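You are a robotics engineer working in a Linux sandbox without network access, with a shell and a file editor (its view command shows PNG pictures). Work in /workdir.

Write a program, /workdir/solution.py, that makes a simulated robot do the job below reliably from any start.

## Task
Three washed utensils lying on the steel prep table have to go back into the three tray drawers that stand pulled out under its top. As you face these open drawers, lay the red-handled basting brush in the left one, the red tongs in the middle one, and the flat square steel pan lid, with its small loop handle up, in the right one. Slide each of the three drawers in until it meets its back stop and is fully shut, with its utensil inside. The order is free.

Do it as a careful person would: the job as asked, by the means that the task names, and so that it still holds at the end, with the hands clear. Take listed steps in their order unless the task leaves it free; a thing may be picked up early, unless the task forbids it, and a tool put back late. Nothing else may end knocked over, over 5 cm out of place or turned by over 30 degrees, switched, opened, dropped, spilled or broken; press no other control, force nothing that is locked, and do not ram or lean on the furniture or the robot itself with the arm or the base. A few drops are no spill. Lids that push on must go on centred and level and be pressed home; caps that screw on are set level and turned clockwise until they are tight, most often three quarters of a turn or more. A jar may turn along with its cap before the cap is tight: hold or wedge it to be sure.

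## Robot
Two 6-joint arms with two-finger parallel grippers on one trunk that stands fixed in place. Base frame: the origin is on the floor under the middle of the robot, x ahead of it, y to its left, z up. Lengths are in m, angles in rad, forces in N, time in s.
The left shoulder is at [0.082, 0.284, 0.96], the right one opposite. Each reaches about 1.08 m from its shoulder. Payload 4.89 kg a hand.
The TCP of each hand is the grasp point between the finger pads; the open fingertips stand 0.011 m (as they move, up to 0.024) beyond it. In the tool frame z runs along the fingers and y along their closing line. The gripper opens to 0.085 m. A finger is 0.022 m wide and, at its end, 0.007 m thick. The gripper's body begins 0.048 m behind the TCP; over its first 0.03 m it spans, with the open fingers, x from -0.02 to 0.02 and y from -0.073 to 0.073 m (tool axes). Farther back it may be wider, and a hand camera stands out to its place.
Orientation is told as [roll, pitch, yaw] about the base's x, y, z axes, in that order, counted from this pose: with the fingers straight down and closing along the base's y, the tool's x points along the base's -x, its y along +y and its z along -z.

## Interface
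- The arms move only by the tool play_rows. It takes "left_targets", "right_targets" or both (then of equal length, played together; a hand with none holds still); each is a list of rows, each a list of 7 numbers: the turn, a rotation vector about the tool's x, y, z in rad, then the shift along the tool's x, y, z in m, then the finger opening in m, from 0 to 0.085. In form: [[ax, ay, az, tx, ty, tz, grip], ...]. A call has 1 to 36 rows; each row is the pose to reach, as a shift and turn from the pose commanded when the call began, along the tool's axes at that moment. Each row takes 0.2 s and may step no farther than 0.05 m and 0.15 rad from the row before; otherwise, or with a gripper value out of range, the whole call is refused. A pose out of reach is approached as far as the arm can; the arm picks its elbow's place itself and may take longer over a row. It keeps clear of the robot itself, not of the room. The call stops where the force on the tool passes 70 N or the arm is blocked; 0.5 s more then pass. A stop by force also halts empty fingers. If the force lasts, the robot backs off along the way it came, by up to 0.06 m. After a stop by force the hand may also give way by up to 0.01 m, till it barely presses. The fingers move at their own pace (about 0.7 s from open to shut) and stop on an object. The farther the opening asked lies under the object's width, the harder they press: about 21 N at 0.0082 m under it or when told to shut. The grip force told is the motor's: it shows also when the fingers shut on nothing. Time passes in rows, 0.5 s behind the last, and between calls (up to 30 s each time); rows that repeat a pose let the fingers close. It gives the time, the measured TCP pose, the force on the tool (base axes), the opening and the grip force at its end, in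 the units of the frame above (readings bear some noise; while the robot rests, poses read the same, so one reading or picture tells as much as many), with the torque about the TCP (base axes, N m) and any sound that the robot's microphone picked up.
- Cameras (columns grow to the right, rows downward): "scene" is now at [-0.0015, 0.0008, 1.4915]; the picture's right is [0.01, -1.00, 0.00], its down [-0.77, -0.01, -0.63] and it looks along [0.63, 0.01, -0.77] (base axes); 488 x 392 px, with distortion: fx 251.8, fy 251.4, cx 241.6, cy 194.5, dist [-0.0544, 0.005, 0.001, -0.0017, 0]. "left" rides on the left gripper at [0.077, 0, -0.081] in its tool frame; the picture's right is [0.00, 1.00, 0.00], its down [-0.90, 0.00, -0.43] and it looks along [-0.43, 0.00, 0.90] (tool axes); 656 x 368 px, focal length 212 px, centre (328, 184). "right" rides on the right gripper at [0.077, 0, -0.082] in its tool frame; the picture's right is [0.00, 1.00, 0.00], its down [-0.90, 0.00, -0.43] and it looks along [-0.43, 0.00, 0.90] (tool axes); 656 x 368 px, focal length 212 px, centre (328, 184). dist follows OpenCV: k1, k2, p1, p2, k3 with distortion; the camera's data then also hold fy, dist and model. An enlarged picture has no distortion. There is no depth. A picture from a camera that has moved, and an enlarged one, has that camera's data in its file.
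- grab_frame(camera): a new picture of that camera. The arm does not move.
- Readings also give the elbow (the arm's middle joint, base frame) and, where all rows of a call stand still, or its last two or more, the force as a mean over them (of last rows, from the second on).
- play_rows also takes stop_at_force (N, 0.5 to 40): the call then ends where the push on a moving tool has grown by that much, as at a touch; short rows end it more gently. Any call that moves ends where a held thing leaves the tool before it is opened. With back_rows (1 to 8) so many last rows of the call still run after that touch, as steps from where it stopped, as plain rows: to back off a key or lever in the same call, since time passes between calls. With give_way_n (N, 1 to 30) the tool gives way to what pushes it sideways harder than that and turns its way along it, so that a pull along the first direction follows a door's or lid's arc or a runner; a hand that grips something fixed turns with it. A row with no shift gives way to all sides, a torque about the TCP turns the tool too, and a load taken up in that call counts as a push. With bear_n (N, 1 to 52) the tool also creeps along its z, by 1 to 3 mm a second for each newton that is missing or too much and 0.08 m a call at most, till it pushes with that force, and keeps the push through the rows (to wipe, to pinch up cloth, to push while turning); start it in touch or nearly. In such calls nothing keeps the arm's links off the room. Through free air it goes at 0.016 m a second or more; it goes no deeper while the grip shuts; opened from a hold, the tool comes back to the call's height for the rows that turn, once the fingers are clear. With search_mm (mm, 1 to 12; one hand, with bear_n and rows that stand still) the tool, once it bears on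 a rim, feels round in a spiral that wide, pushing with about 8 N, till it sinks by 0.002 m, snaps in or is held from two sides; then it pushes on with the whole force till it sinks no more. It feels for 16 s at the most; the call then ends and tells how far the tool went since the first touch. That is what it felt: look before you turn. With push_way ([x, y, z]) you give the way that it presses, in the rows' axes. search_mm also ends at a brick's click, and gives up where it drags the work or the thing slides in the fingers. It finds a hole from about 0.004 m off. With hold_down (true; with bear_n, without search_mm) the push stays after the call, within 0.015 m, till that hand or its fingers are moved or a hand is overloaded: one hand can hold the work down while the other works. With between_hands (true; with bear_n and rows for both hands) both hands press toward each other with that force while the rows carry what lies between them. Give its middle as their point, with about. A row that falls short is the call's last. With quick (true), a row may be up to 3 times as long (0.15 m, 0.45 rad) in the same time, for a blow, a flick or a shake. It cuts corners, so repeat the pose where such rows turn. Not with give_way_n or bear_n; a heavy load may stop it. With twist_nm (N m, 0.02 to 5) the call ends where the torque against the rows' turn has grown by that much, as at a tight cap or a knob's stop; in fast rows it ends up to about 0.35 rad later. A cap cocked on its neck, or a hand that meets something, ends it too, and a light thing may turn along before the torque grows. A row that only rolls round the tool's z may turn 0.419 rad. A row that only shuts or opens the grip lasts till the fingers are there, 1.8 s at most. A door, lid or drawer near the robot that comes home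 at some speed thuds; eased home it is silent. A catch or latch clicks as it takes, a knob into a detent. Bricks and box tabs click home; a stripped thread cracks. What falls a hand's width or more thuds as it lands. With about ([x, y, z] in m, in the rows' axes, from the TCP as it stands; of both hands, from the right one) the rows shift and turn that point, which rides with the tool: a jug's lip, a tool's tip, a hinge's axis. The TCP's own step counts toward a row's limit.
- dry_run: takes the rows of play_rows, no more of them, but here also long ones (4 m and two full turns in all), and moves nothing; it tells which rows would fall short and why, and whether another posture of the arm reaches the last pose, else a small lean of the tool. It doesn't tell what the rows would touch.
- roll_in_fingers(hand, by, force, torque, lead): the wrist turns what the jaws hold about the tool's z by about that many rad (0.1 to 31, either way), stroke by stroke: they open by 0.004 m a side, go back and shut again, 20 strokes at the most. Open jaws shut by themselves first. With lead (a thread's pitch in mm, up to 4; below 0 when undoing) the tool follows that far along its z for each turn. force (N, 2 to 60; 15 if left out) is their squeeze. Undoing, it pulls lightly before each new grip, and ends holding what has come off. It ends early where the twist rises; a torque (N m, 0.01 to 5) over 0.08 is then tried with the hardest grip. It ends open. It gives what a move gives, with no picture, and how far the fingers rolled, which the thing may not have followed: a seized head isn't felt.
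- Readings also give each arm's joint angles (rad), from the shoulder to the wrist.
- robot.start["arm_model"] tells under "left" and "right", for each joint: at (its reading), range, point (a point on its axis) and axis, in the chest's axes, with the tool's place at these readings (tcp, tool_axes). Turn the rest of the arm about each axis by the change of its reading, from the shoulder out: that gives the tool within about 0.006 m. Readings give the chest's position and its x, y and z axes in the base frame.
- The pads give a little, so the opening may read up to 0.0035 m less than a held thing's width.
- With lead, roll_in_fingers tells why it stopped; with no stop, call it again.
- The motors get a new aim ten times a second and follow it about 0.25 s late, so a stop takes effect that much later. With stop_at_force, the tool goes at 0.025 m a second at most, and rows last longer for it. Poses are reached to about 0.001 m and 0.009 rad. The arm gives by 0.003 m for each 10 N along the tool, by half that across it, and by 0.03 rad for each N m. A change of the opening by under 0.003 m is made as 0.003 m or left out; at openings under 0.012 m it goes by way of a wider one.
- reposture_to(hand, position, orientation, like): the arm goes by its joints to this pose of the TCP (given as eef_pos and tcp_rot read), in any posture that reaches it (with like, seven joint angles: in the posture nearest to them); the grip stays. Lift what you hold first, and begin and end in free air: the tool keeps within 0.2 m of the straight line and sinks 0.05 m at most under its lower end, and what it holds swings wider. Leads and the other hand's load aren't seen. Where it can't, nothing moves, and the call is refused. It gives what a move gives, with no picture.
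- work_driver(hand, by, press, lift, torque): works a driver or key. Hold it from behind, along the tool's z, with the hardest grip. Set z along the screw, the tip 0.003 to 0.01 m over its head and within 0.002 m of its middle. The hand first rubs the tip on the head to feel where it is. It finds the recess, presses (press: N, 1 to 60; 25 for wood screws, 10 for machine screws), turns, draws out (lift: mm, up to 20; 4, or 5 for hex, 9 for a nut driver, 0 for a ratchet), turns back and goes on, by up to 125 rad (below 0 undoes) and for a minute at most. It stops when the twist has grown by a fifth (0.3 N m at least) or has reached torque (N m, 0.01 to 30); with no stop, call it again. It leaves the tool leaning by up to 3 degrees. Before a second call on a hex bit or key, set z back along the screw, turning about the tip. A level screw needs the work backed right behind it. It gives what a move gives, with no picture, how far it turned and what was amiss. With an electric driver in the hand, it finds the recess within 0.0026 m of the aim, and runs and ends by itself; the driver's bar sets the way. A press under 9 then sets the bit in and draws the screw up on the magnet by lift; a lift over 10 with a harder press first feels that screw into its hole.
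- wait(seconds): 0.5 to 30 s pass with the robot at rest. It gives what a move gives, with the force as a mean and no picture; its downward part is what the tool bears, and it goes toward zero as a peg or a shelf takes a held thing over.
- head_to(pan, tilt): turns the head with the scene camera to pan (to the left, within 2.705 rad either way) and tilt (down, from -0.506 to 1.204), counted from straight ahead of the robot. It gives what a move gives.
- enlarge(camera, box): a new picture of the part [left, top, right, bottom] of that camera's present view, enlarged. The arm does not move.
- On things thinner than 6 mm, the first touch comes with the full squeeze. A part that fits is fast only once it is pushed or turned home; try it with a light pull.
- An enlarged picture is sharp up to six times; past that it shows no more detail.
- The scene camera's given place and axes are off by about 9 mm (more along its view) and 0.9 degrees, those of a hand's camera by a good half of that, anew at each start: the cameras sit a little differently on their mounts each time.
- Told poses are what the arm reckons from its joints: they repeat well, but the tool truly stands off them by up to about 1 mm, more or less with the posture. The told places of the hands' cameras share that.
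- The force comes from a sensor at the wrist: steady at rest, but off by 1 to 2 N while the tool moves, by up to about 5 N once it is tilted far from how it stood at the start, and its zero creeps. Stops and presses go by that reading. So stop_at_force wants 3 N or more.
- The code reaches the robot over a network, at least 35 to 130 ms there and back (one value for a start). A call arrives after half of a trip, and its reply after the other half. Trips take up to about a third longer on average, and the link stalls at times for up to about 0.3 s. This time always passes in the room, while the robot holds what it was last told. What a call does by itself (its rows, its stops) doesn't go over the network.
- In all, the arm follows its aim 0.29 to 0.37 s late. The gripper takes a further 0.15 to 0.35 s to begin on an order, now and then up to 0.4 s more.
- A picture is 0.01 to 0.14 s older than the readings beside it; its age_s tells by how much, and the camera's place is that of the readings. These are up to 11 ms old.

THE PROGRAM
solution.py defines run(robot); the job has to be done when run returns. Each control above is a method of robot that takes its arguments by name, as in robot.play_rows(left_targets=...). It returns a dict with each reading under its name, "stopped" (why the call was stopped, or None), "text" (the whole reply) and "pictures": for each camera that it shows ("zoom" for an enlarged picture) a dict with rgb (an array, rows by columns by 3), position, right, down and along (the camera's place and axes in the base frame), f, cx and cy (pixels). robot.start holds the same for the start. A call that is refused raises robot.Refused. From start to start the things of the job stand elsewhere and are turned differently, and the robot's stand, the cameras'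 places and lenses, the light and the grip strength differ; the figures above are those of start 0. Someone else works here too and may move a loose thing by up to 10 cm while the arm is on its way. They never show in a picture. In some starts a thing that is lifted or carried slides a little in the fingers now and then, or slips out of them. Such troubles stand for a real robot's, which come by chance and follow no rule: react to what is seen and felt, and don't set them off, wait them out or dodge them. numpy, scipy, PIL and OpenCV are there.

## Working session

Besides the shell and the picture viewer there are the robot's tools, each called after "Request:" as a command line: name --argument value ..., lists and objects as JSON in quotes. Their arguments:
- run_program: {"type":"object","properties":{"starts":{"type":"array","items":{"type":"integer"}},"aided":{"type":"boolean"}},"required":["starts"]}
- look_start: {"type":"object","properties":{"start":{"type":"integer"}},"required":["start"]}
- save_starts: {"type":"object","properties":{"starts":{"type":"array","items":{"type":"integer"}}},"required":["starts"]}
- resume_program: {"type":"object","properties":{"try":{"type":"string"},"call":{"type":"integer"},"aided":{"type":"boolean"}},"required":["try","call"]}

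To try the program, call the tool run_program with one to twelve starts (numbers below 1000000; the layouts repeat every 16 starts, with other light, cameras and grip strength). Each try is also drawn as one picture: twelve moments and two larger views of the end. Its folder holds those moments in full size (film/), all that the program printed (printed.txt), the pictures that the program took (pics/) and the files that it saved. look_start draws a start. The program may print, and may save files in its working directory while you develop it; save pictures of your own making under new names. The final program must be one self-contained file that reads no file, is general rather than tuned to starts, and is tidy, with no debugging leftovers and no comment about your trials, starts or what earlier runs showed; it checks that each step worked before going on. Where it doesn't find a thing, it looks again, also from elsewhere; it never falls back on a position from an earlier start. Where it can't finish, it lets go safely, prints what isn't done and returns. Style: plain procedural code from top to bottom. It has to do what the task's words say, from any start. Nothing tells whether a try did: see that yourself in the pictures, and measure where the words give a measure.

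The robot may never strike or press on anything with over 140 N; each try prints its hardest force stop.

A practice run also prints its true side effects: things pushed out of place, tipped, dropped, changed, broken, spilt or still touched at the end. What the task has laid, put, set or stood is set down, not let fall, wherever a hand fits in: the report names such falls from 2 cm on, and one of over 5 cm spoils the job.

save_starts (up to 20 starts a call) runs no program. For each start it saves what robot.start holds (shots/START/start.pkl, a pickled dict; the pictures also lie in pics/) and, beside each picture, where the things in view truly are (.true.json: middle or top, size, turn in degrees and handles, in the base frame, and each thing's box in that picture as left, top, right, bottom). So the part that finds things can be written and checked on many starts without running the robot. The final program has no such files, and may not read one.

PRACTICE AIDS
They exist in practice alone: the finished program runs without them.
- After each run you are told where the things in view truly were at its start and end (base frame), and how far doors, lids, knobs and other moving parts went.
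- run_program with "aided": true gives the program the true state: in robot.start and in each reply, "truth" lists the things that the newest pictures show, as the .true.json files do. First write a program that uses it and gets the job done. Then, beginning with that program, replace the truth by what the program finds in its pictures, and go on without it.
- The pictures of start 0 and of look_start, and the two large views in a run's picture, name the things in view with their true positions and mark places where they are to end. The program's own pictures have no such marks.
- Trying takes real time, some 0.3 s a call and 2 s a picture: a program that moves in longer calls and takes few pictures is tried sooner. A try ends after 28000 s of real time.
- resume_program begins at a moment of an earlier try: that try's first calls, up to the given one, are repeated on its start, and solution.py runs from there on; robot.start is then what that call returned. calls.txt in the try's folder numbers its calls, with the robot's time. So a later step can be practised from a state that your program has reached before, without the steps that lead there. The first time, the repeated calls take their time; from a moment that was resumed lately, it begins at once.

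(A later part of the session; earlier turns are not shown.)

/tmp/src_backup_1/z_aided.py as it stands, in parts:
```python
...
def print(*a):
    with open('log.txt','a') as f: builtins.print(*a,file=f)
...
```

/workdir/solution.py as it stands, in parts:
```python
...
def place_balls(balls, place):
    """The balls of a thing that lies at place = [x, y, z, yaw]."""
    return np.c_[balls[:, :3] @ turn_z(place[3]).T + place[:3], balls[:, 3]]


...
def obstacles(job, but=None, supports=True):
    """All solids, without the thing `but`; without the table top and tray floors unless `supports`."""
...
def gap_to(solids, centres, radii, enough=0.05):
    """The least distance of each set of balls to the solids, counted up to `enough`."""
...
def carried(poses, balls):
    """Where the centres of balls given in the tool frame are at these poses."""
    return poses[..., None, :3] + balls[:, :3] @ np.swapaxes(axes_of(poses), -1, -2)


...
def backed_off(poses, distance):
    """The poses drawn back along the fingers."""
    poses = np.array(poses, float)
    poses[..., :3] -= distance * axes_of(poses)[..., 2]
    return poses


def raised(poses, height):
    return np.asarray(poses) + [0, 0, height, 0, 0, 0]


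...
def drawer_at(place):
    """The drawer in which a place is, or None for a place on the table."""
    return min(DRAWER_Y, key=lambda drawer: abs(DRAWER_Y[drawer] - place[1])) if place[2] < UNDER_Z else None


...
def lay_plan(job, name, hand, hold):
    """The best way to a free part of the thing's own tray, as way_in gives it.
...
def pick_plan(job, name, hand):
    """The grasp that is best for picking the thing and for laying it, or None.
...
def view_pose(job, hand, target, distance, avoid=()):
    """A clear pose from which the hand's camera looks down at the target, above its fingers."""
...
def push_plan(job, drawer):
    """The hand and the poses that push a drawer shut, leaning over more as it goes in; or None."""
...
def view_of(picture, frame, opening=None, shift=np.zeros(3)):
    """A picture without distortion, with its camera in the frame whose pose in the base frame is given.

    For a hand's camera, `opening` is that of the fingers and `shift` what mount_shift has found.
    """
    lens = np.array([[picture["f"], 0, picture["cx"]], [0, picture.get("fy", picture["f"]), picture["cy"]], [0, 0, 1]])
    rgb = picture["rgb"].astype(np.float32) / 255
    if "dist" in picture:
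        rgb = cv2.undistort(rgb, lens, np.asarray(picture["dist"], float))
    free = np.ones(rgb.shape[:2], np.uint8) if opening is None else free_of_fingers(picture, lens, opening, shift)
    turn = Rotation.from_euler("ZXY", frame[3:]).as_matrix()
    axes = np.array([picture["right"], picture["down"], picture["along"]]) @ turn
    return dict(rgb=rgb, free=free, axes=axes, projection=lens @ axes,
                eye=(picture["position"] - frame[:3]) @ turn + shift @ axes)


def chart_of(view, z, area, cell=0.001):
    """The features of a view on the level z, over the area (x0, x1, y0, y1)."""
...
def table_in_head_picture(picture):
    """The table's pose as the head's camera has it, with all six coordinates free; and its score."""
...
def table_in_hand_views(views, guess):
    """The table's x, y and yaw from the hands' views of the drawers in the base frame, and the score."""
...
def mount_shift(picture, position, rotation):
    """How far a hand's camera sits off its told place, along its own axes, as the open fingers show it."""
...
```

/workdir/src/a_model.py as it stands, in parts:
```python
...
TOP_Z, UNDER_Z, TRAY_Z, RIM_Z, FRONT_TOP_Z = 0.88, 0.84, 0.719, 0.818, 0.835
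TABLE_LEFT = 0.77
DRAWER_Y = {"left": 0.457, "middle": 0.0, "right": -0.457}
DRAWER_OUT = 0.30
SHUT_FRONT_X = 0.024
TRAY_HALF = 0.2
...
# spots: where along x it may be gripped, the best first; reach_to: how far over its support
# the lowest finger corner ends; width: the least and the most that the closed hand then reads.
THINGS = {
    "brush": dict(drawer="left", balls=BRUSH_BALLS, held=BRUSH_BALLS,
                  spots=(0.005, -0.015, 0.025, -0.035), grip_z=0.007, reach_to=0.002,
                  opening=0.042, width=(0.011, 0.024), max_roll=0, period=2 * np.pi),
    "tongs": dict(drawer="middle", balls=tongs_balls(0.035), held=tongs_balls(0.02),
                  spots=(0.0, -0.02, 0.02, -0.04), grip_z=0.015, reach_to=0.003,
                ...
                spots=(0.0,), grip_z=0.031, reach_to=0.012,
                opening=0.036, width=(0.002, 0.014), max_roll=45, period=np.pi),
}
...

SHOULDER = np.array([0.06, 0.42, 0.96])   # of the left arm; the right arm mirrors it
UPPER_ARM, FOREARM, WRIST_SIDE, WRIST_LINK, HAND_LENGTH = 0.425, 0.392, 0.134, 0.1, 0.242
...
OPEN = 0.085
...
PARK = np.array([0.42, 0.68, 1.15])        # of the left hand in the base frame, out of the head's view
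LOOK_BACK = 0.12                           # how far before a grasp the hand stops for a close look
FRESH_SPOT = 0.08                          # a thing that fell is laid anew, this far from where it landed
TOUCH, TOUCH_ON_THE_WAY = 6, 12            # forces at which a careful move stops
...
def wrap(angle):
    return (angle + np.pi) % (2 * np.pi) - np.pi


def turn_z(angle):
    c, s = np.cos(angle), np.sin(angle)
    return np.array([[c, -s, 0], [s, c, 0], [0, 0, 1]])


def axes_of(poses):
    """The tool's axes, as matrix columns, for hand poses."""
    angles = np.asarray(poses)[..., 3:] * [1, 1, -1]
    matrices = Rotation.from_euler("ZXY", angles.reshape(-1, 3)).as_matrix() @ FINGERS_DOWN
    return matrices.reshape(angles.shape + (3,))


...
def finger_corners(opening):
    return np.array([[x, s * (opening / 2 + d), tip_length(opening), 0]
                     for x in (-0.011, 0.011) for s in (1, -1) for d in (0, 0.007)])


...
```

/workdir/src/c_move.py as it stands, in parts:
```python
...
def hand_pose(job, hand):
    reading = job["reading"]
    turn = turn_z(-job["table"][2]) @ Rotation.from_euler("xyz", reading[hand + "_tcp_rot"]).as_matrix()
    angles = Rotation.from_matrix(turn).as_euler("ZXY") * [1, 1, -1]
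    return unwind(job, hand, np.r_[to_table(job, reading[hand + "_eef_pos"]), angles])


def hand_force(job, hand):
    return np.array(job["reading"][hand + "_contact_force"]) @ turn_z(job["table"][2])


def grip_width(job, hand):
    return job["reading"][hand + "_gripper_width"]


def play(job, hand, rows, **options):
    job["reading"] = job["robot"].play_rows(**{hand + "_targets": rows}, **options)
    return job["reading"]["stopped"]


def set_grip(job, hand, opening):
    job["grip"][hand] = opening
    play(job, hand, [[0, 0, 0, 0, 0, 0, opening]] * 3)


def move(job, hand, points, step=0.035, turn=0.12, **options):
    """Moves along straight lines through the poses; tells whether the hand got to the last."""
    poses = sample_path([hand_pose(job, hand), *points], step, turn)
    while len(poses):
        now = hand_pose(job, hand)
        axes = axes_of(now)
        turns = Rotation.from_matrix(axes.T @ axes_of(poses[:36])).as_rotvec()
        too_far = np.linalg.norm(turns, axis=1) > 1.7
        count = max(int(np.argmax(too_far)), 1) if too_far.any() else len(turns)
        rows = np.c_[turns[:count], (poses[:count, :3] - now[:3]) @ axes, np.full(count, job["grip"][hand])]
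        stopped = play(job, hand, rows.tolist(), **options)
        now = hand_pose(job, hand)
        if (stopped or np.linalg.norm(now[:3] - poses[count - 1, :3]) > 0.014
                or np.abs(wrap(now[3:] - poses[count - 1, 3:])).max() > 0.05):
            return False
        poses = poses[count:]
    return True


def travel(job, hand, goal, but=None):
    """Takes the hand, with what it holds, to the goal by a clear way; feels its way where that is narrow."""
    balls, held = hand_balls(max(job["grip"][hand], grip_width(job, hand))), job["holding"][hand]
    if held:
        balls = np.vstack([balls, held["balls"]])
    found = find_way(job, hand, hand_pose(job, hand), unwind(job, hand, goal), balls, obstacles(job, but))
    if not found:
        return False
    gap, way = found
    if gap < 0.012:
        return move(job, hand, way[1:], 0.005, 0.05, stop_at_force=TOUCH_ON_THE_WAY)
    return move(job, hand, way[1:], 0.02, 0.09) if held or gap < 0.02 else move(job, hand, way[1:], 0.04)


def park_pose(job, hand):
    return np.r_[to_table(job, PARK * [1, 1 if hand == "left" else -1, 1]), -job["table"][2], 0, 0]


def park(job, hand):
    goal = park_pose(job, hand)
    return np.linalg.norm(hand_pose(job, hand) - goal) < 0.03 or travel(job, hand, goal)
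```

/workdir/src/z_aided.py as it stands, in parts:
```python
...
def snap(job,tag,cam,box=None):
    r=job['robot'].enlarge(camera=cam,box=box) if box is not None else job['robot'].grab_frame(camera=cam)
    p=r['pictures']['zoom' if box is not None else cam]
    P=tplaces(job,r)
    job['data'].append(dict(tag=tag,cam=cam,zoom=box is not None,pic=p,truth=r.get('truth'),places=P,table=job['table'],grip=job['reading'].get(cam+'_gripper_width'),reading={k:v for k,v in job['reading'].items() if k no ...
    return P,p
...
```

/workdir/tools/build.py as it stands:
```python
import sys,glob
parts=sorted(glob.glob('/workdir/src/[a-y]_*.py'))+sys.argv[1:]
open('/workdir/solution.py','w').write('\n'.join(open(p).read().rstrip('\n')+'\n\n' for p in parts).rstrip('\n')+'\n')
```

```bash
cd /workdir; cat > src/e_look.py <<'E'
# ---------------------------------------------------------------- looking round


def may_lie_at(job, poses):
    """Which poses are on the free part of the table top, or in the open part of a tray."""
    x, y, z = poses[:, :3].T
    in_tray = np.any([(x > 0.04 - job["out"][drawer]) & (np.abs(y - middle) < TRAY_HALF)
                      for drawer, middle in DRAWER_Y.items()], 0)
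    return np.where(z > UNDER_Z, (x > -0.01) & (x < 0.35) & (y < TABLE_LEFT), in_tray & (x < 0.08))


def sighting(job, views, name):
    """The place at which the thing shows best in these (view, middle) pairs, or None.

    A match that runs into something else has to be better than one in a free place.
    """
    others = obstacles(dict(job, places={}), supports=False)
    best, best_score = None, THINGS[name]["least_score"]
    for (view, middle), support in itertools.product(views, (TOP_Z, TRAY_Z)):
        chart = chart_of(view, support + 0.015, np.repeat(middle[:2], 2) + [-0.3, 0.3, -0.35, 0.35])
        pose, score = search(chart, name, support, lambda poses: may_lie_at(job, poses))
        if score > best_score:
            place = np.array([pose[0], pose[1], support, wrap(pose[3])])
            balls = place_balls(THINGS[name]["balls"], place)
            score -= 0.15 * (gap_to(others, balls[:, :3], balls[:, 3]) < -0.008)
            if score > best_score:
                best, best_score = place, score
    return best


def hand_view(job, hand):
    picture = job["robot"].grab_frame(camera=hand)["pictures"][hand]
    x, y, yaw = job["table"]
    return view_of(picture, np.array([x, y, 0, yaw, 0, 0]), grip_width(job, hand), job["mount"][hand])


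def look_with_hand(job, hand, name, middle):
    """Notes where the thing and its neighbours lie now; tells whether the thing itself was seen."""
    views, seen = [(hand_view(job, hand), middle)], False
    for other in THINGS:
        if other == name or (other in job["places"] and np.linalg.norm(job["places"][other][:3] - middle[:3]) < 0.3):
            place = sighting(job, views, other)
            if place is not None:
                job["places"][other] = place
                seen = seen or other == name
    return seen


def look_with_head(job, picture, frame):
    """Notes the things that enlarged parts of the head's picture show on the table."""
    whole, views = view_of(picture, frame), []
    rows, columns = whole["free"].shape
    for middle in np.array([[0.13, y, TOP_Z] for y in (0.51, 0, -0.51)]):
        corners = middle + [[x, y, 0] for x in (-0.19, 0.19) for y in (-0.27, 0.27)]
        pixels = (corners - whole["eye"]) @ whole["projection"].T
        pixels = np.clip(pixels[:, :2] / pixels[:, 2:], 0, [columns - 1, rows - 1]).astype(int)
        if np.ptp(pixels, axis=0).min() > 20:
            reply = job["robot"].enlarge(camera="scene", box=np.r_[pixels.min(0), pixels.max(0)].tolist())
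            views.append((view_of(reply["pictures"]["zoom"], frame), middle))
    places = {name: sighting(job, views, name) for name in THINGS}
    job["places"] = {name: place for name, place in places.items() if place is not None and place[2] == TOP_Z}


def survey_drawers(job):
    """Looks at the outer drawers with both hands and betters the table's pose; tells whether they were seen."""
    views = []
    for hand in HANDS:
        pose = view_pose(job, hand, np.array([-0.14, DRAWER_Y[hand], 0.83]), 0.42)
        if pose is not None and travel(job, hand, pose):
            picture = job["robot"].grab_frame(camera=hand)["pictures"][hand]
            reading = job["reading"]
            job["mount"][hand] = mount_shift(picture, reading[hand + "_eef_pos"], reading[hand + "_tcp_rot"])
            views.append(view_of(picture, np.zeros(6), OPEN, job["mount"][hand]))
    table, score = table_in_hand_views(views, job["table"]) if views else (None, 0)
    if score > 0.3:
        job["table"] = table
    return score > 0.3


def find_table(job):
    """Finds the table, roughly with the head and then with the hands; tells whether it did."""
    for hand in HANDS:
        move(job, hand, [park_pose(job, hand)], 0.04)
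    for pan, tilt in ((0, 0.72), (0.2, 0.62), (-0.2, 0.8)):
        job["reading"] = job["robot"].head_to(pan=pan, tilt=tilt)
        picture = job["robot"].grab_frame(camera="scene")["pictures"]["scene"]
        frame, score = table_in_head_picture(picture)
        if score < 0.45:
            continue
        edge_middle = frame[:3] + Rotation.from_euler("ZXY", frame[3:]).apply([0, 0, UNDER_Z])
        job["table"] = np.r_[edge_middle[:2], frame[3]]
        look_with_head(job, picture, frame)
        if survey_drawers(job):
            return True
        for hand in HANDS:
            park(job, hand)
    return False


def find_thing(job, name):
    """Looks for a thing with the hands: where it is thought to be, then over the table and in all trays.

    Each part is looked at from two sides. Tells whether the thing was seen.
    """
    targets = [(x, y, z) for y in DRAWER_Y.values() for x, z in ((0.1, TOP_Z), (-0.12, TRAY_Z))]
    first = tuple(job["places"][name][:3]) if name in job["places"] else targets[0]
    targets.sort(key=lambda target: np.linalg.norm(np.subtract(target, first)))
    used = {}
    for target in [first, first, *targets, *targets]:
        for hand in hands_for(job, target):
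            pose = view_pose(job, hand, np.array(target), 0.36, used.setdefault((target, hand), []))
            if pose is not None and bring(job, hand, pose, OPEN):
                used[target, hand].append(pose)
                if look_with_hand(job, hand, name, np.array(target)):
                    return True
                break
    return False


def still_there(job, hand, name):
    """Tells whether the hand's camera shows the thing where it was last seen."""
    before, period = job["places"][name], THINGS[name]["period"]
    place = sighting(job, [(hand_view(job, hand), before)], name)
    if place is None:
        return False
    job["places"][name] = place
    shift = (place[:3] - before[:3]) @ turn_z(before[3])
    turn = (place[3] - before[3] + period / 2) % period - period / 2
    return np.all(np.abs([*shift, turn]) < [0.016, 0.006, 0.01, 0.09])
E
cat > src/f_job.py <<'E'
# ---------------------------------------------------------------- the job


def holds(job, hand, name):
    least, most = THINGS[name]["width"]
    return least < grip_width(job, hand) < most


def line_up(job, name):
    """Plans the pick and brings the hand to a little before it. Gives the plan, or None."""
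    for hand in hands_for(job, job["places"][name]):
        plan = pick_plan(job, name, hand)
        if plan and bring(job, hand, backed_off(plan["pose"], LOOK_BACK), OPEN):
            return plan
        if plan:
            job["failed"].append(plan["pose"])
    return None


def take(job, name):
    """Grips the thing, checking by sight on the way that it hasn't been moved. Gives the plan, or None."""
    plan = line_up(job, name)
    if not plan or not look_with_hand(job, plan["hand"], name, job["places"][name]):
        return None
    plan = line_up(job, name)
    if not plan:
        return None
    hand, pose, opening = plan["hand"], plan["pose"], THINGS[name]["opening"]
    job["grip"][hand] = opening
    clear = feel_along(job, hand, [backed_off(pose, NEAR_BACK)])
    if clear and still_there(job, hand, name):
        clear = feel_along(job, hand, [pose], slack=0.004)
        if clear:
            set_grip(job, hand, 0)
            if holds(job, hand, name):
                job["holding"][hand] = plan["hold"]
                return plan
            set_grip(job, hand, opening)
    if not clear:
        job["failed"].append(pose)
    move(job, hand, [backed_off(pose, LOOK_BACK)], 0.02)
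    return None


def let_go(job, hand, name):
    """Opens the hand, draws it back, and notes where the thing is to be looked for."""
    pose, hold = hand_pose(job, hand), job["holding"][hand]
    x, y, z = carried(pose, hold["origin"][None])[0]
    length = axes_of(pose) @ hold["turn"][:, 0]
    job["places"][name] = np.array([x, y, TOP_Z if x > 0 and z > UNDER_Z else TRAY_Z, np.arctan2(length[1], length[0])])
    job["holding"][hand] = None
    set_grip(job, hand, THINGS[name]["opening"])
    move(job, hand, [backed_off(pose, NEAR_BACK)], 0.01, stop_at_force=TOUCH_ON_THE_WAY)


def carry_to_tray(job, name, plan):
    """Takes the lifted thing down to the floor of its tray, by another way if one is barred."""
    hand, way = plan["hand"], plan["lay"]
    for _ in range(3):
        over_tray = len(way) == 2 or travel(job, hand, way[0], name)
        if over_tray and holds(job, hand, name) and feel_along(job, hand, [*way[-3:-1], raised(way[-1], -0.008)], 0.02):
            return holds(job, hand, name)
        if not holds(job, hand, name):
            return False
        job["failed"] += way[1:]
        other = lay_plan(job, name, hand, plan["hold"])
        if not other:
            return False
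        way = other[1]
    return False


def lay(job, name, plan):
    """Sets the gripped thing down in its tray or, failing that, where it lay. Tells whether it is in the tray."""
    hand = plan["hand"]
    lifted = feel_along(job, hand, plan["out"])
    arrived = lifted and carry_to_tray(job, name, plan)
    if not arrived and holds(job, hand, name):
        job["failed"].append(plan["pose"])
        if lifted and travel(job, hand, plan["out"][-1], name):
            feel_along(job, hand, plan["out"][-2::-1])
        lowest = hand_pose(job, hand)
        lowest[2] = TRAY_Z + plan["hold"]["height"] - 0.008
        if holds(job, hand, name):
            move(job, hand, [lowest], 0.004, stop_at_force=TOUCH)
    let_go(job, hand, name)
    return arrived


def in_its_drawer(job, name):
    return name in job["places"] and drawer_at(job["places"][name]) == THINGS[name]["drawer"]


def put_away(job, name):
    """Tries till the thing has been set down in its drawer; tells whether it has."""
    for _ in range(6):
        plan = take(job, name) if name in job["places"] else None
        set_down = plan and lay(job, name, plan)
        seen = find_thing(job, name)
        if set_down and in_its_drawer(job, name):
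            return True
        if not seen:
            job["places"].pop(name, None)
            return False
        if in_its_drawer(job, name):
            job["fallen"][name] = job["places"][name]
    return False


def shut_drawer(job, drawer):
    """Pushes a drawer in with the shut fingertips till its back stop is felt; tells whether it is shut."""
    plan = push_plan(job, drawer)
    if not plan:
        return False
    hand, poses = plan
    if not bring(job, hand, raised(poses[0], 0.08), 0) or not feel_along(job, hand, poses[:1]):
        return False
    at_stop = False
    if move(job, hand, poses[1:4], 0.005, stop_at_force=40) and move(job, hand, poses[4:], 0.005, stop_at_force=25):
        sliding = hand_force(job, hand)[0]
        for _ in range(20):
            move(job, hand, [hand_pose(job, hand) + [0.002, 0, 0, 0, 0, 0]], 0.0011)
            at_stop = hand_force(job, hand)[0] < sliding - 12
            if at_stop:
                break
    pose = hand_pose(job, hand)
    job["out"][drawer] = max(SHUT_FRONT_X - carried(pose, finger_corners(0))[:, 0].max(), 0)
    move(job, hand, [pose - [0.08, 0, 0, 0, 0, 0]], 0.02)
    return at_stop and job["out"][drawer] < 0.012


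def run(robot):
    job = dict(robot=robot, reading=robot.start, table=np.zeros(3), out=dict.fromkeys(DRAWER_Y, DRAWER_OUT),
               places={}, fallen={}, failed=[], holding=dict.fromkeys(HANDS), grip=dict.fromkeys(HANDS, OPEN),
               mount=dict.fromkeys(HANDS, np.zeros(3)))
    if not find_table(job):
        print("Not done: the table with its open drawers was not found.")
        return

    waiting = list(THINGS)
    for _ in range(2):
        waiting = [name for name in waiting if not put_away(job, name)]

    undone = [f"the {name} has not been set down in its drawer" for name in waiting]
    for name in ("lid", "brush", "tongs"):
        drawer = THINGS[name]["drawer"]
        if not (in_its_drawer(job, name) and (shut_drawer(job, drawer) or shut_drawer(job, drawer))):
            undone.append(f"the {drawer} drawer is not shut")

    for hand in HANDS:
        park(job, hand)
    print("Not done: " + "; ".join(undone) + "." if undone else "The utensils are in their drawers, and these are shut.")
E
python - <<'E'
s=open('/workdir/src/c_move.py').read()
s=s.replace('''    job["reading"] = job["robot"].play_rows(**{hand + "_targets": rows}, **options)
    return job["reading"]["stopped"]
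''','''    """Plays rows with one hand; gives the reason if they were stopped or refused."""
    try:
        job["reading"] = job["robot"].play_rows(**{hand + "_targets": rows}, **options)
    except job["robot"].Refused as refusal:
        return str(refusal)
    return job["reading"]["stopped"]
''')
s=s.replace("step=0.035, turn=0.12,","step=0.035, turn=0.11,")
s=s.replace('''def travel(''','''def feel_along(job, hand, poses, slack=0):
    """Goes slowly through the poses and tells whether it got there; after a touch it goes back the way it came.

    A touch within `slack` of the last pose counts as getting there.
    """
    passed = [hand_pose(job, hand)]
    for pose in poses:
        if not move(job, hand, [pose], 0.004, 0.05, stop_at_force=TOUCH):
            if np.linalg.norm(hand_pose(job, hand)[:3] - poses[-1][:3]) < slack:
                return True
            move(job, hand, passed[::-1], 0.005, 0.05)
            return False
        passed.append(pose)
    return True


def travel(''')
s=s.rstrip('\n')+'''


def hands_for(job, place):
    """Both hands; first the one on whose side the place is."""
    return HANDS if job["table"][1] + place[1] > 0 else HANDS[::-1]


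def bring(job, hand, goal, opening):
    """Parks the other hand, takes this one to the goal and sets its fingers there."""
    if not (park(job, HANDS[hand == "left"]) and travel(job, hand, goal)):
        return False
    if job["grip"][hand] != opening:
        set_grip(job, hand, opening)
    return True
'''
open('/workdir/src/c_move.py','w').write(s)
s=open('/workdir/src/a_model.py').read()
s=s.replace('''LOOK_BACK = 0.12                           # how far before a grasp the hand stops for a close look
''','''LOOK_BACK, NEAR_BACK = 0.12, 0.04          # how far before a grasp the hand stops to look
''')
s=s.replace('''SHOULDER = np''','''HANDS = ("left", "right")
SHOULDER = np''')
s=s.replace("max_roll=0, period=2 * np.pi),\n    \"tongs\"","max_roll=0, period=2 * np.pi, least_score=0.62),\n    \"tongs\"")
s=s.replace("max_roll=0, period=2 * np.pi),\n    \"lid\"","max_roll=0, period=2 * np.pi, least_score=0.62),\n    \"lid\"")
s=s.replace("max_roll=45, period=np.pi),","max_roll=45, period=np.pi, least_score=0.56),")
s=s.replace('''# the lowest finger corner ends; width: the least and the most that the closed hand then reads.
''','''# the lowest finger corner ends; width: the least and the most that the closed hand then reads;
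# period: the turn after which it looks the same; least_score: what a match in a picture must reach.
''')
open('/workdir/src/a_model.py','w').write(s)
E
cat > src/z_log.py <<'E'
import pickle as _pk,builtins as _bi,time as _tm
np.set_printoptions(precision=3,suppress=True,linewidth=200)
_J={};_D=[];_T={}
def _log(*a):
    with open('log.txt','a') as f: _bi.print('%6.1f'%(_J['job']['reading']['t'] if _J else 0),*a,file=f)
def _fp(p): return '[%.3f %.3f %.3f|%4.0f %3.0f %3.0f]'%(*p[:3],*np.degrees(p[3:]))
def _pl(p): return 'None' if p is None else '[%.3f %.3f %.3f|%4.0f]'%(*p[:3],np.degrees(p[3]))
_N={'basting brush':'brush','tongs':'tongs','sixth-size pan lid':'lid'}
def _truth(r):
    for t in r.get('truth') or []:
        if t['name']=='scoop drawer tray' and 'o' not in _T: _T['o']=np.array([t['top'][0]+0.03,t['top'][1],0.])
    P={}
    for t in r.get('truth') or []:
        n=_N.get(t['name'])
        if not n or 'o' not in _T: continue
        y=np.radians(t['yaw'])
        c=np.array(t['handles'][0])+0.012*np.array([np.cos(y),np.sin(y),0]) if n=='tongs' else np.array(t['centre'])
        P[n]=np.r_[(c-_T['o'])[:2],t['foot_top_z'][0],y];_T['tilt'+n]=t.get('tilt')
    return P
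class _Robot:
    def __init__(s,r): s.r=r;s.start=r.start;s.Refused=r.Refused;s.head_to=r.head_to;_truth(r.start)
    def _keep(s,r,cam,key):
        job=_J['job'];P=_truth(r);_T['P']=P
        _D.append(dict(tag=_T.get('tag','?'),cam=cam,zoom=key=='zoom',pic=r['pictures'][key],truth=r.get('truth'),places=P,table=job['table'].copy(),true_table=_T.get('o'),
            mount=dict(job['mount']),known={k:v.copy() for k,v in job['places'].items()},grip=job['reading'].get(cam+'_gripper_width'),reading={k:v for k,v in job['reading'].items() if k not in('pictures','truth','text','arm_model')}))
        return r
    def grab_frame(s,camera): return s._keep(s.r.grab_frame(camera=camera),camera,camera)
    def enlarge(s,camera,box): return s._keep(s.r.enlarge(camera=camera,box=box),camera,'zoom')
    def play_rows(s,**k):
        h='left' if 'left_targets' in k else 'right'
        try: r=s.r.play_rows(**k)
        except s.r.Refused as e: _log('   REFUSED',e);raise
        job=_J['job'];job['reading']=r
        _log('     %s %2d rows'%(h[0],len(k[h+'_targets'])),_fp(hand_pose(job,h)),'w%.4f'%grip_width(job,h),np.round(hand_force(job,h),1),k.get('stop_at_force',''),(r['stopped'] or '')[:75],[l[:100] for l in r['text'].split('\n') if l.startswith('heard') or 'out of reach' in l] or '')
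        return r
def _wrap(name,show=lambda r:r,args=lambda a:[x for x in a if isinstance(x,str)],before=False):
    f=globals()[name]
    def g(*a,**k):
        if a and isinstance(a[0],dict) and 'robot' in a[0] and 'job' not in _J: _J['job']=a[0]
        if before: _log('>>',name,*args(a))
        if name in('find_thing','take','still_there','survey_drawers','look_with_head','find_table'): _T['tag']='_'.join([name]+[x for x in a if isinstance(x,str) and x in THINGS])
        t0=_tm.process_time();r=f(*a,**k)
        _log('<<' if before else '  ',name,*args(a),'->',show(r),'(%.1fs)'%(_tm.process_time()-t0));return r
    globals()[name]=g
for _n in('find_table','put_away','shut_drawer','find_thing','lay'): _wrap(_n,before=True)
_wrap('take',bool,before=True)
for _n in('still_there','survey_drawers','look_with_head'): _wrap(_n)
_wrap('pick_plan',lambda p:p and '%s cost %.2f total %.2f lay %s'%(_fp(p['pose']),p['cost'],p['total'],_fp(p['lay'][-1])))
_wrap('find_way',lambda w:w and '%.3f %d'%(w[0],len(w[1])))
_wrap('table_in_head_picture');_wrap('table_in_hand_views');_wrap('mount_shift')
_search=search
def search(chart,name,support,allowed):
    p,q=_search(chart,name,support,allowed)
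    if q>0.5: _log('      search',name,support,_pl(p),'%.2f'%q)
    return p,q
_sighting=sighting
def sighting(job,views,name):
    p=_sighting(job,views,name);_log('   sighting',name,_pl(p),'pic',len(_D)-1,'truth',_pl(_T['P'].get(name)),_T.get('tilt'+name));return p
_run=run
def run(robot):
    try: _run(_Robot(robot))
    finally: _pk.dump(_D,open('data.pkl','wb'))
E
python tools/build.py src/z_log.py; python -c "import solution"; python -m pyflakes solution.py 2>/dev/null | head
```

```text
(no output)
```

Request:
run_program --starts '[23]' --aided true

```text
start 23: the program ran to its end; ended at 327 s after 118 calls; force stops 0; side effects: none; picture: runs/009_start23/film.png
truly, at the start (base frame, m): basting brush middle [1.075, 0.376, 0.887], turned 176.0 degrees; tool drawer tray top [0.9, 0.435, 0.719], turned -90.0 degrees; tool drawer middle [0.804, 0.435, 0.753], slid to 0.3 (shut 0.0, open 0.368); tongs middle [1.08, 0.586, 0.895], turned 31.0 degrees; scoop drawer tray top [0.9, -0.022, 0.719], turned -90.0 degrees; scoop drawer middle [0.804, -0.022, 0.753], slid to 0.3 (shut 0.0, open 0.368); sixth-size pan lid middle [1.041, -0.564, 0.898], turned 53.0 degrees; lid drawer tray top [0.9, -0.479, 0.719], turned -90.0 degrees; lid drawer middle [0.804, -0.479, 0.753], slid to 0.3 (shut 0.0, open 0.368)
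truly, at the end (base frame, m): tool drawer middle [1.104, 0.435, 0.753], slid to -0.0 (shut 0.0, open 0.368); tongs middle [1.166, -0.011, 0.734], turned -3.0 degrees; scoop drawer middle [1.104, -0.022, 0.753], slid to -0.0 (shut 0.0, open 0.368); sixth-size pan lid middle [1.115, -0.416, 0.737], turned 89.0 degrees; lid drawer middle [1.104, -0.479, 0.753], slid to -0.0 (shut 0.0, open 0.368)
truly, parts that move: tool drawer slides from 0 (shut) to 368 (open) mm: 300 at the start, -0 to 300 on the way, -0 at the end; scoop drawer slides from 0 (shut) to 368 (open) mm: 300 at the start, -0 to 300 on the way, -0 at the end; lid drawer slides from 0 (shut) to 368 (open) mm: 300 at the start, -0 to 300 on the way, -0 at the end; spinner crank turns from 0 (shut) to 360 (open) degrees: -0 at the start, -0 to -0 on the way, -0 at the end; microwave timer dial turns from 0 (shut) to 300 (open) degrees: 0 at the start, 0 to 0 on the way, 0 at the end; microwave power dial turns from 0 (shut) to 180 (open) degrees: 180 at the start, 180 to 180 on the way, 180 at the end; microwave door turns from 0 (shut) to 100 (open) degrees: 0 at the start, 0 to 0 on the way, 0 at the end; microwave turntable turns from 0 (shut) to 90 (open) degrees: 0 at the start, 0 to 0 on the way, 0 at the end
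The utensils are in their drawers, and these are shut.
```

```bash
cd /workdir
cut -c1-190 runs/009_start23/log.txt | head -150
```

```text
   0.0 >> find_table
   1.1      l  2 rows [0.420 0.680 1.150|   0  -0  -0] w0.0851 [0.6 0.  0.3]   
   4.3      r 12 rows [0.420 -0.680 1.151|   0   0   0] w0.0851 [0.7 0.4 0.2]   
   5.5    table_in_head_picture -> (array([ 0.917, -0.018, -0.012,  0.014,  0.003,  0.004]), np.float64(0.7144958055176829)) (1.7s)
   5.5       search brush 0.88 [0.145 0.397 0.881| 174] 0.77
   5.5    sighting brush [0.145 0.397 0.880| 174] pic 3 truth [0.145 0.398 0.880| 176] 0
   5.5       search tongs 0.88 [0.149 0.589 0.881|  31] 0.82
   5.5    sighting tongs [0.149 0.589 0.880|  31] pic 3 truth [0.141 0.585 0.880|  31] 0
   5.5       search lid 0.88 [0.132 0.323 0.880|   8] 0.58
   5.5       search lid 0.719 [0.038 0.626 0.718|   0] 0.51
   5.5       search lid 0.88 [0.197 -0.039 0.880| 171] 0.52
   5.5       search lid 0.719 [0.077 0.152 0.719| 181] 0.55
   5.5       search lid 0.88 [0.111 -0.545 0.880|  54] 0.65
   5.5    sighting lid [0.111 -0.545 0.880|  54] pic 3 truth [0.111 -0.542 0.880|  53] 0
   5.5    look_with_head -> None (5.5s)
   5.5    find_way left -> 0.045 2 (0.0s)
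  15.9      l 11 rows [-0.146 0.456 1.160|  -0   0  -0] w0.0851 [-0.2  0.1 -0.6]   
  15.9    mount_shift -> [-0.    -0.007 -0.007] (0.1s)
  15.9    find_way right -> 0.045 2 (0.0s)
  19.1      r 11 rows [-0.146 -0.456 1.159|   0  -0  -1] w0.0851 [0.  0.1 0. ]   
  19.1    mount_shift -> [-0.005 -0.002 -0.   ] (0.1s)
  19.1    table_in_hand_views -> (array([ 0.929, -0.025, -0.001]), np.float64(0.524821681315154)) (0.9s)
  19.1    survey_drawers -> True (1.2s)
  19.1 << find_table -> True (8.5s)
  19.1 >> put_away brush
  19.1 >> take brush
  19.1    pick_plan brush left -> [0.127 0.399 0.909|  -6   0  30] cost 0.58 total 1.22 lay [-0.080 0.417 0.748|  -0   0  22] (1.6s)
  19.1    find_way right -> 0.045 2 (0.0s)
  24.7      r 11 rows [-0.510 -0.655 1.148|   0   0   0] w0.0851 [-0.3 -0.  -0.1]   
  24.7    find_way left -> 0.045 2 (0.0s)
  26.9      l  7 rows [0.068 0.407 1.013|  -6   0  30] w0.0851 [-0.5 -0.  -0.1]   
  26.9       search brush 0.88 [0.134 0.400 0.891| 175] 0.93
  26.9    sighting brush [0.134 0.400 0.880| 175] pic 6 truth [0.145 0.398 0.880| 176] 0
  26.9       search tongs 0.88 [0.132 0.580 0.885|  32] 0.93
  26.9    sighting tongs [0.132 0.580 0.880|  32] pic 6 truth [0.141 0.585 0.880|  31] 0
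  26.9    pick_plan brush left -> [0.119 0.401 0.909|  -5   0  25] cost 0.44 total 1.09 lay [-0.080 0.417 0.748|  -0   0  17] (2.1s)
  26.9    find_way left -> 0.045 2 (0.0s)
  30.9      l  1 rows [0.068 0.405 1.016|  -5   0  25] w0.0851 [ 0.  -0.4 -0.4]   
  35.6      l 20 rows [0.103 0.402 0.946|  -4   0  25] w0.0423 [-0.5 -0.6  0.1] 6  
  35.6       search brush 0.88 [0.138 0.400 0.888| 175] 0.93
  35.6    sighting brush [0.138 0.400 0.880| 175] pic 7 truth [0.145 0.398 0.880| 176] 0
  35.6    still_there left brush -> True (0.5s)
  39.0      l 11 rows [0.119 0.401 0.908|  -5  -0  25] w0.0423 [-0.4 -0.6 -0.3] 6  
  41.0      l  3 rows [0.119 0.401 0.908|  -5   0  25] w0.0179 [-0.5 -0.2 -0.1]   
  41.0 << take brush -> True (5.1s)
  41.0 >> lay brush
  42.9      l  6 rows [0.119 0.401 0.929|  -5  -0  25] w0.0179 [-0.5 -0.5 -1.3] 6  
  42.9    find_way left -> 0.019 4 (0.0s)
  48.3      l 23 rows [-0.120 0.458 0.918| -50   0  17] w0.0179 [ 0.  -0.4 -0.9]   
  54.6      l 28 rows [-0.120 0.457 0.807| -50   0  17] w0.0179 [-0.3  0.3 -0.8] 6  
  59.0      l 18 rows [-0.080 0.417 0.806|   0  -0  17] w0.0179 [-0.3  0.1 -1.7] 6  
  62.9      l 17 rows [-0.080 0.417 0.750|   0  -0  18] w0.0179 [ 0.2 -0.8  0.5] 6 stopped in row 17 (left hand): the force on the tool changed by as much as  
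  64.8      l  3 rows [-0.080 0.417 0.751|   0  -0  17] w0.0423 [-0.1 -0.9  0.5]   
  67.1      l  4 rows [-0.092 0.417 0.788|   0  -0  18] w0.0423 [-0.2 -0.2 -0.5] 12  
  67.1 << lay brush -> True (0.1s)
  67.1 >> find_thing brush
  67.1    find_way left -> 0.045 2 (0.0s)
  69.1      l  6 rows [-0.064 0.416 0.991|  -0   0   0] w0.0423 [-0.1  0.2  0.2]   
  71.0      l  3 rows [-0.064 0.416 0.991|  -0   0  -0] w0.0851 [0.1 0.1 0.3]   
  71.0       search brush 0.719 [-0.058 0.416 0.721| 180] 0.95
  71.0    sighting brush [-0.058 0.416 0.719| 180] pic 8 truth [-0.057 0.415 0.719| 180] 0
  71.0 << find_thing brush -> True (0.6s)
  71.0 << put_away brush -> True (5.7s)
  71.0 >> put_away tongs
  71.0 >> take tongs
  71.0    pick_plan tongs left -> [0.125 0.576 0.910|  32   0  30] cost 0.60 total 1.29 lay [-0.080 -0.020 0.749|  -0   0  22] (1.9s)
  71.0    find_way left -> 0.045 2 (0.0s)
  75.8      l  7 rows [0.075 0.544 1.013|  32  -0  30] w0.0851 [-0.8 -1.2 -0.8]   
  75.8       search brush 0.88 [-0.009 0.728 0.882|  82] 0.52
  75.8    sighting brush None pic 9 truth [-0.057 0.415 0.719| 180] 0
  75.8       search tongs 0.88 [0.136 0.583 0.886|  31] 0.92
  75.8    sighting tongs [0.136 0.583 0.880|  31] pic 9 truth [0.141 0.585 0.880|  31] 0
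  75.8    pick_plan tongs left -> [0.127 0.578 0.909|-149   0 -35] cost 0.96 total 1.66 lay [-0.100 0.000 0.748|-180   0 -27] (2.7s)
  75.8    find_way left -> 0.045 4 (0.0s)
  84.3      l 20 rows [-0.100 0.544 1.010| -56   0  -2] w0.0851 [-0.   0.2  0.6]   
  88.1      l 15 rows [-0.100 0.543 1.008|-143   0 -33] w0.0851 [-0.7 -0.7 -0.8]   
  90.0      l  6 rows [0.067 0.542 1.007|-149   0 -34] w0.0851 [-0.6 -1.2 -0.5]   
  94.9      l 21 rows [0.109 0.567 0.943|-149   0 -35] w0.0644 [-0.3 -1.4 -1.1] 6  
  94.9       search tongs 0.88 [0.141 0.587 0.884|  32] 0.86
  94.9    sighting tongs [0.141 0.587 0.880|  32] pic 10 truth [0.141 0.585 0.880|  31] 0
  94.9    still_there left tongs -> True (0.5s)
  98.2      l 10 rows [0.127 0.578 0.909|-149  -0 -35] w0.0644 [-0.8 -1.  -0.6] 6  
 101.2      l  3 rows [0.127 0.578 0.909|-149  -0 -35] w0.0129 [-0.5 -0.3 -0.7]   
 101.2 << take tongs -> True (6.1s)
 101.2 >> lay tongs
 103.2      l  6 rows [0.127 0.578 0.930|-149   0 -35] w0.0129 [-1.1 -1.1 -3. ] 6  
 103.2    find_way left -> 0.022 5 (0.1s)
 111.1      l 36 rows [-0.144 0.259 0.926|-120  -0 -27] w0.0129 [-0.9 -0.9 -2.5]   
 115.3      l 17 rows [-0.150 -0.061 0.920|-120   0 -27] w0.0129 [-0.6 -0.9 -1.9]   
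 122.0      l 30 rows [-0.150 -0.060 0.803|-120   0 -27] w0.0129 [-0.4 -0.6 -2. ] 6  
 127.0      l 21 rows [-0.101 0.000 0.804|-180  -0 -27] w0.0129 [-0.5 -1.1 -1.2] 6  
 130.8      l 16 rows [-0.099 -0.000 0.748|-180   0 -27] w0.0129 [-0.4 -1.   2. ] 6 stopped in row 16 (left hand): the force on the tool changed by as much as  
 132.8      l  3 rows [-0.100 0.000 0.748|-180   0 -27] w0.0644 [-0.8 -1.3  0.2]   
 135.1      l  4 rows [-0.118 -0.000 0.784|-180   0 -27] w0.0644 [-0.5 -0.6  0. ] 12  
 135.1 << lay tongs -> True (0.1s)
 135.1 >> find_thing tongs
 135.1    find_way left -> 0.041 4 (0.0s)
 139.6      l 19 rows [-0.320 0.363 1.039| -87  -0 -13] w0.0644 [-0.1 -0.4 -0.7]   
 143.4      l 15 rows [-0.511 0.704 1.151|  -0   0   0] w0.0644 [-0.1 -0.3 -0.1]   
 143.4    find_way right -> 0.045 2 (0.0s)
 148.1      r 20 rows [-0.111 -0.000 0.990|  -0   0   5] w0.0851 [ 0.2  0.3 -0.2]   
 148.1       search tongs 0.719 [-0.086 0.001 0.719|  -3] 0.93
 148.1    sighting tongs [-0.086 0.001 0.719|  -3] pic 11 truth [-0.085 -0.003 0.719|  -3] 0
 148.1 << find_thing tongs -> True (0.6s)
 148.1 << put_away tongs -> True (6.8s)
 148.1 >> put_away lid
 148.1 >> take lid
 148.1    pick_plan lid right -> [0.105 -0.544 0.924|  54 -22  10] cost 0.59 total 0.61 lay [-0.120 -0.397 0.763|  90 -22  10] (0.3s)
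 148.1    find_way right -> 0.045 4 (0.0s)
 154.5      r 19 rows [0.056 -0.535 1.034|  53 -23  10] w0.0851 [ 0.9 -1.4 -0.1]   
 154.5       search lid 0.88 [0.111 -0.542 0.880|  52] 0.92
 154.5       search lid 0.719 [0.013 -0.367 0.718| 100] 0.51
 154.5    sighting lid [0.111 -0.542 0.880|  52] pic 12 truth [0.111 -0.542 0.880|  53] 0
 154.5    pick_plan lid right -> [0.105 -0.541 0.924|  52 -22  10] cost 0.59 total 0.60 lay [-0.120 -0.397 0.763|  90 -22  10] (0.3s)
 154.5    find_way right -> 0.045 2 (0.0s)
 156.4      r  1 rows [0.056 -0.530 1.034|  52 -23  10] w0.0851 [ 0.6 -1.  -0.1]   
 162.2      r 21 rows [0.089 -0.536 0.960|  52 -22  10] w0.0361 [ 0.9 -0.9 -0.1] 6  
 162.2       search lid 0.88 [0.111 -0.541 0.880|  53] 0.76
 162.2       search lid 0.719 [-0.010 -0.351 0.721|  79] 0.53
 162.2    sighting lid [0.111 -0.541 0.880|  53] pic 13 truth [0.111 -0.542 0.880|  53] 0
 162.2    still_there right lid -> True (0.6s)
 165.6      r 10 rows [0.105 -0.541 0.924|  52 -22  10] w0.0361 [ 0.7 -0.8 -0.2] 6  
 167.3      r  3 rows [0.105 -0.541 0.923|  53 -22   9] w0.0081 [ 0.5 -0.9 -0.3]   
 167.3 << take lid -> True (1.8s)
 167.3 >> lay lid
 169.3      r  6 rows [0.105 -0.541 0.944|  52 -23  10] w0.0076 [ 0.5 -0.6 -1.7] 6  
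 169.3    find_way right -> 0.021 4 (0.0s)
 174.2      r 21 rows [-0.120 -0.396 0.934|  90 -23  11] w0.0076 [ 0.9 -0.5 -1.1]   
 181.3      r 32 rows [-0.120 -0.398 0.807|  90 -22  10] w0.0076 [ 1.4 -0.2 -0.6] 6  
 182.3      r  1 rows [-0.120 -0.397 0.808|  90 -23  10] w0.0076 [ 1.3 -0.3 -1. ] 6  
 185.8      r 14 rows [-0.119 -0.397 0.762|  90 -23  10] w0.0076 [ 1.3 -0.3  0.4] 6 stopped in row 14 (right hand): the force on the tool changed by as much as 
 187.6      r  3 rows [-0.120 -0.397 0.762|  90 -22  10] w0.0356 [1.4 0.  0.5]   
 189.9      r  4 rows [-0.135 -0.403 0.798|  90 -23  10] w0.0361 [ 1.5 -0.5  0.1] 12  
 189.9 << lay lid -> True (0.0s)
 189.9 >> find_thing lid
 189.9    find_way right -> 0.032 2 (0.0s)
 193.7      r 15 rows [-0.108 -0.395 0.991|   0   0   0] w0.0361 [ 0.4  0.1 -0.2]   
 195.8      r  3 rows [-0.108 -0.395 0.991|   0   0   0] w0.0848 [ 0.3  0.2 -0.3]   
 195.8       search lid 0.719 [-0.118 -0.391 0.719|  89] 0.91
 195.8    sighting lid [-0.118 -0.391 0.719|  89] pic 14 truth [-0.115 -0.394 0.719|  89] 0
 195.8 << find_thing lid -> True (0.6s)
 195.8 << put_away lid -> True (2.5s)
 195.8 >> shut_drawer right
 195.8    find_way right -> 0.045 2 (0.0s)
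 199.0      r  8 rows [-0.322 -0.457 0.885|  -0   0  45] w0.0848 [ 1.6 -1.8  0.2]   
 201.1      r  3 rows [-0.321 -0.457 0.885|  -0   0  45] w0.0000 [ 1.6 -1.6  0.2]   
 206.1      r 21 rows [-0.320 -0.457 0.804|  -0   0  45] w0.0000 [ 1.  -2.   0.2] 6  
 210.4      r 18 rows [-0.242 -0.457 0.803|  -0  -0  48] w0.0000 [-11.4  -2.7   1. ] 40  
 218.3      r 36 rows [-0.078 -0.457 0.798|   0   0  60] w0.0000 [-10.8  -2.9  -0.1] 25  
 221.7      r 13 rows [-0.017 -0.457 0.797|   0  -0  60] w0.0000 [-11.7  -2.8  -0.1] 25  
```

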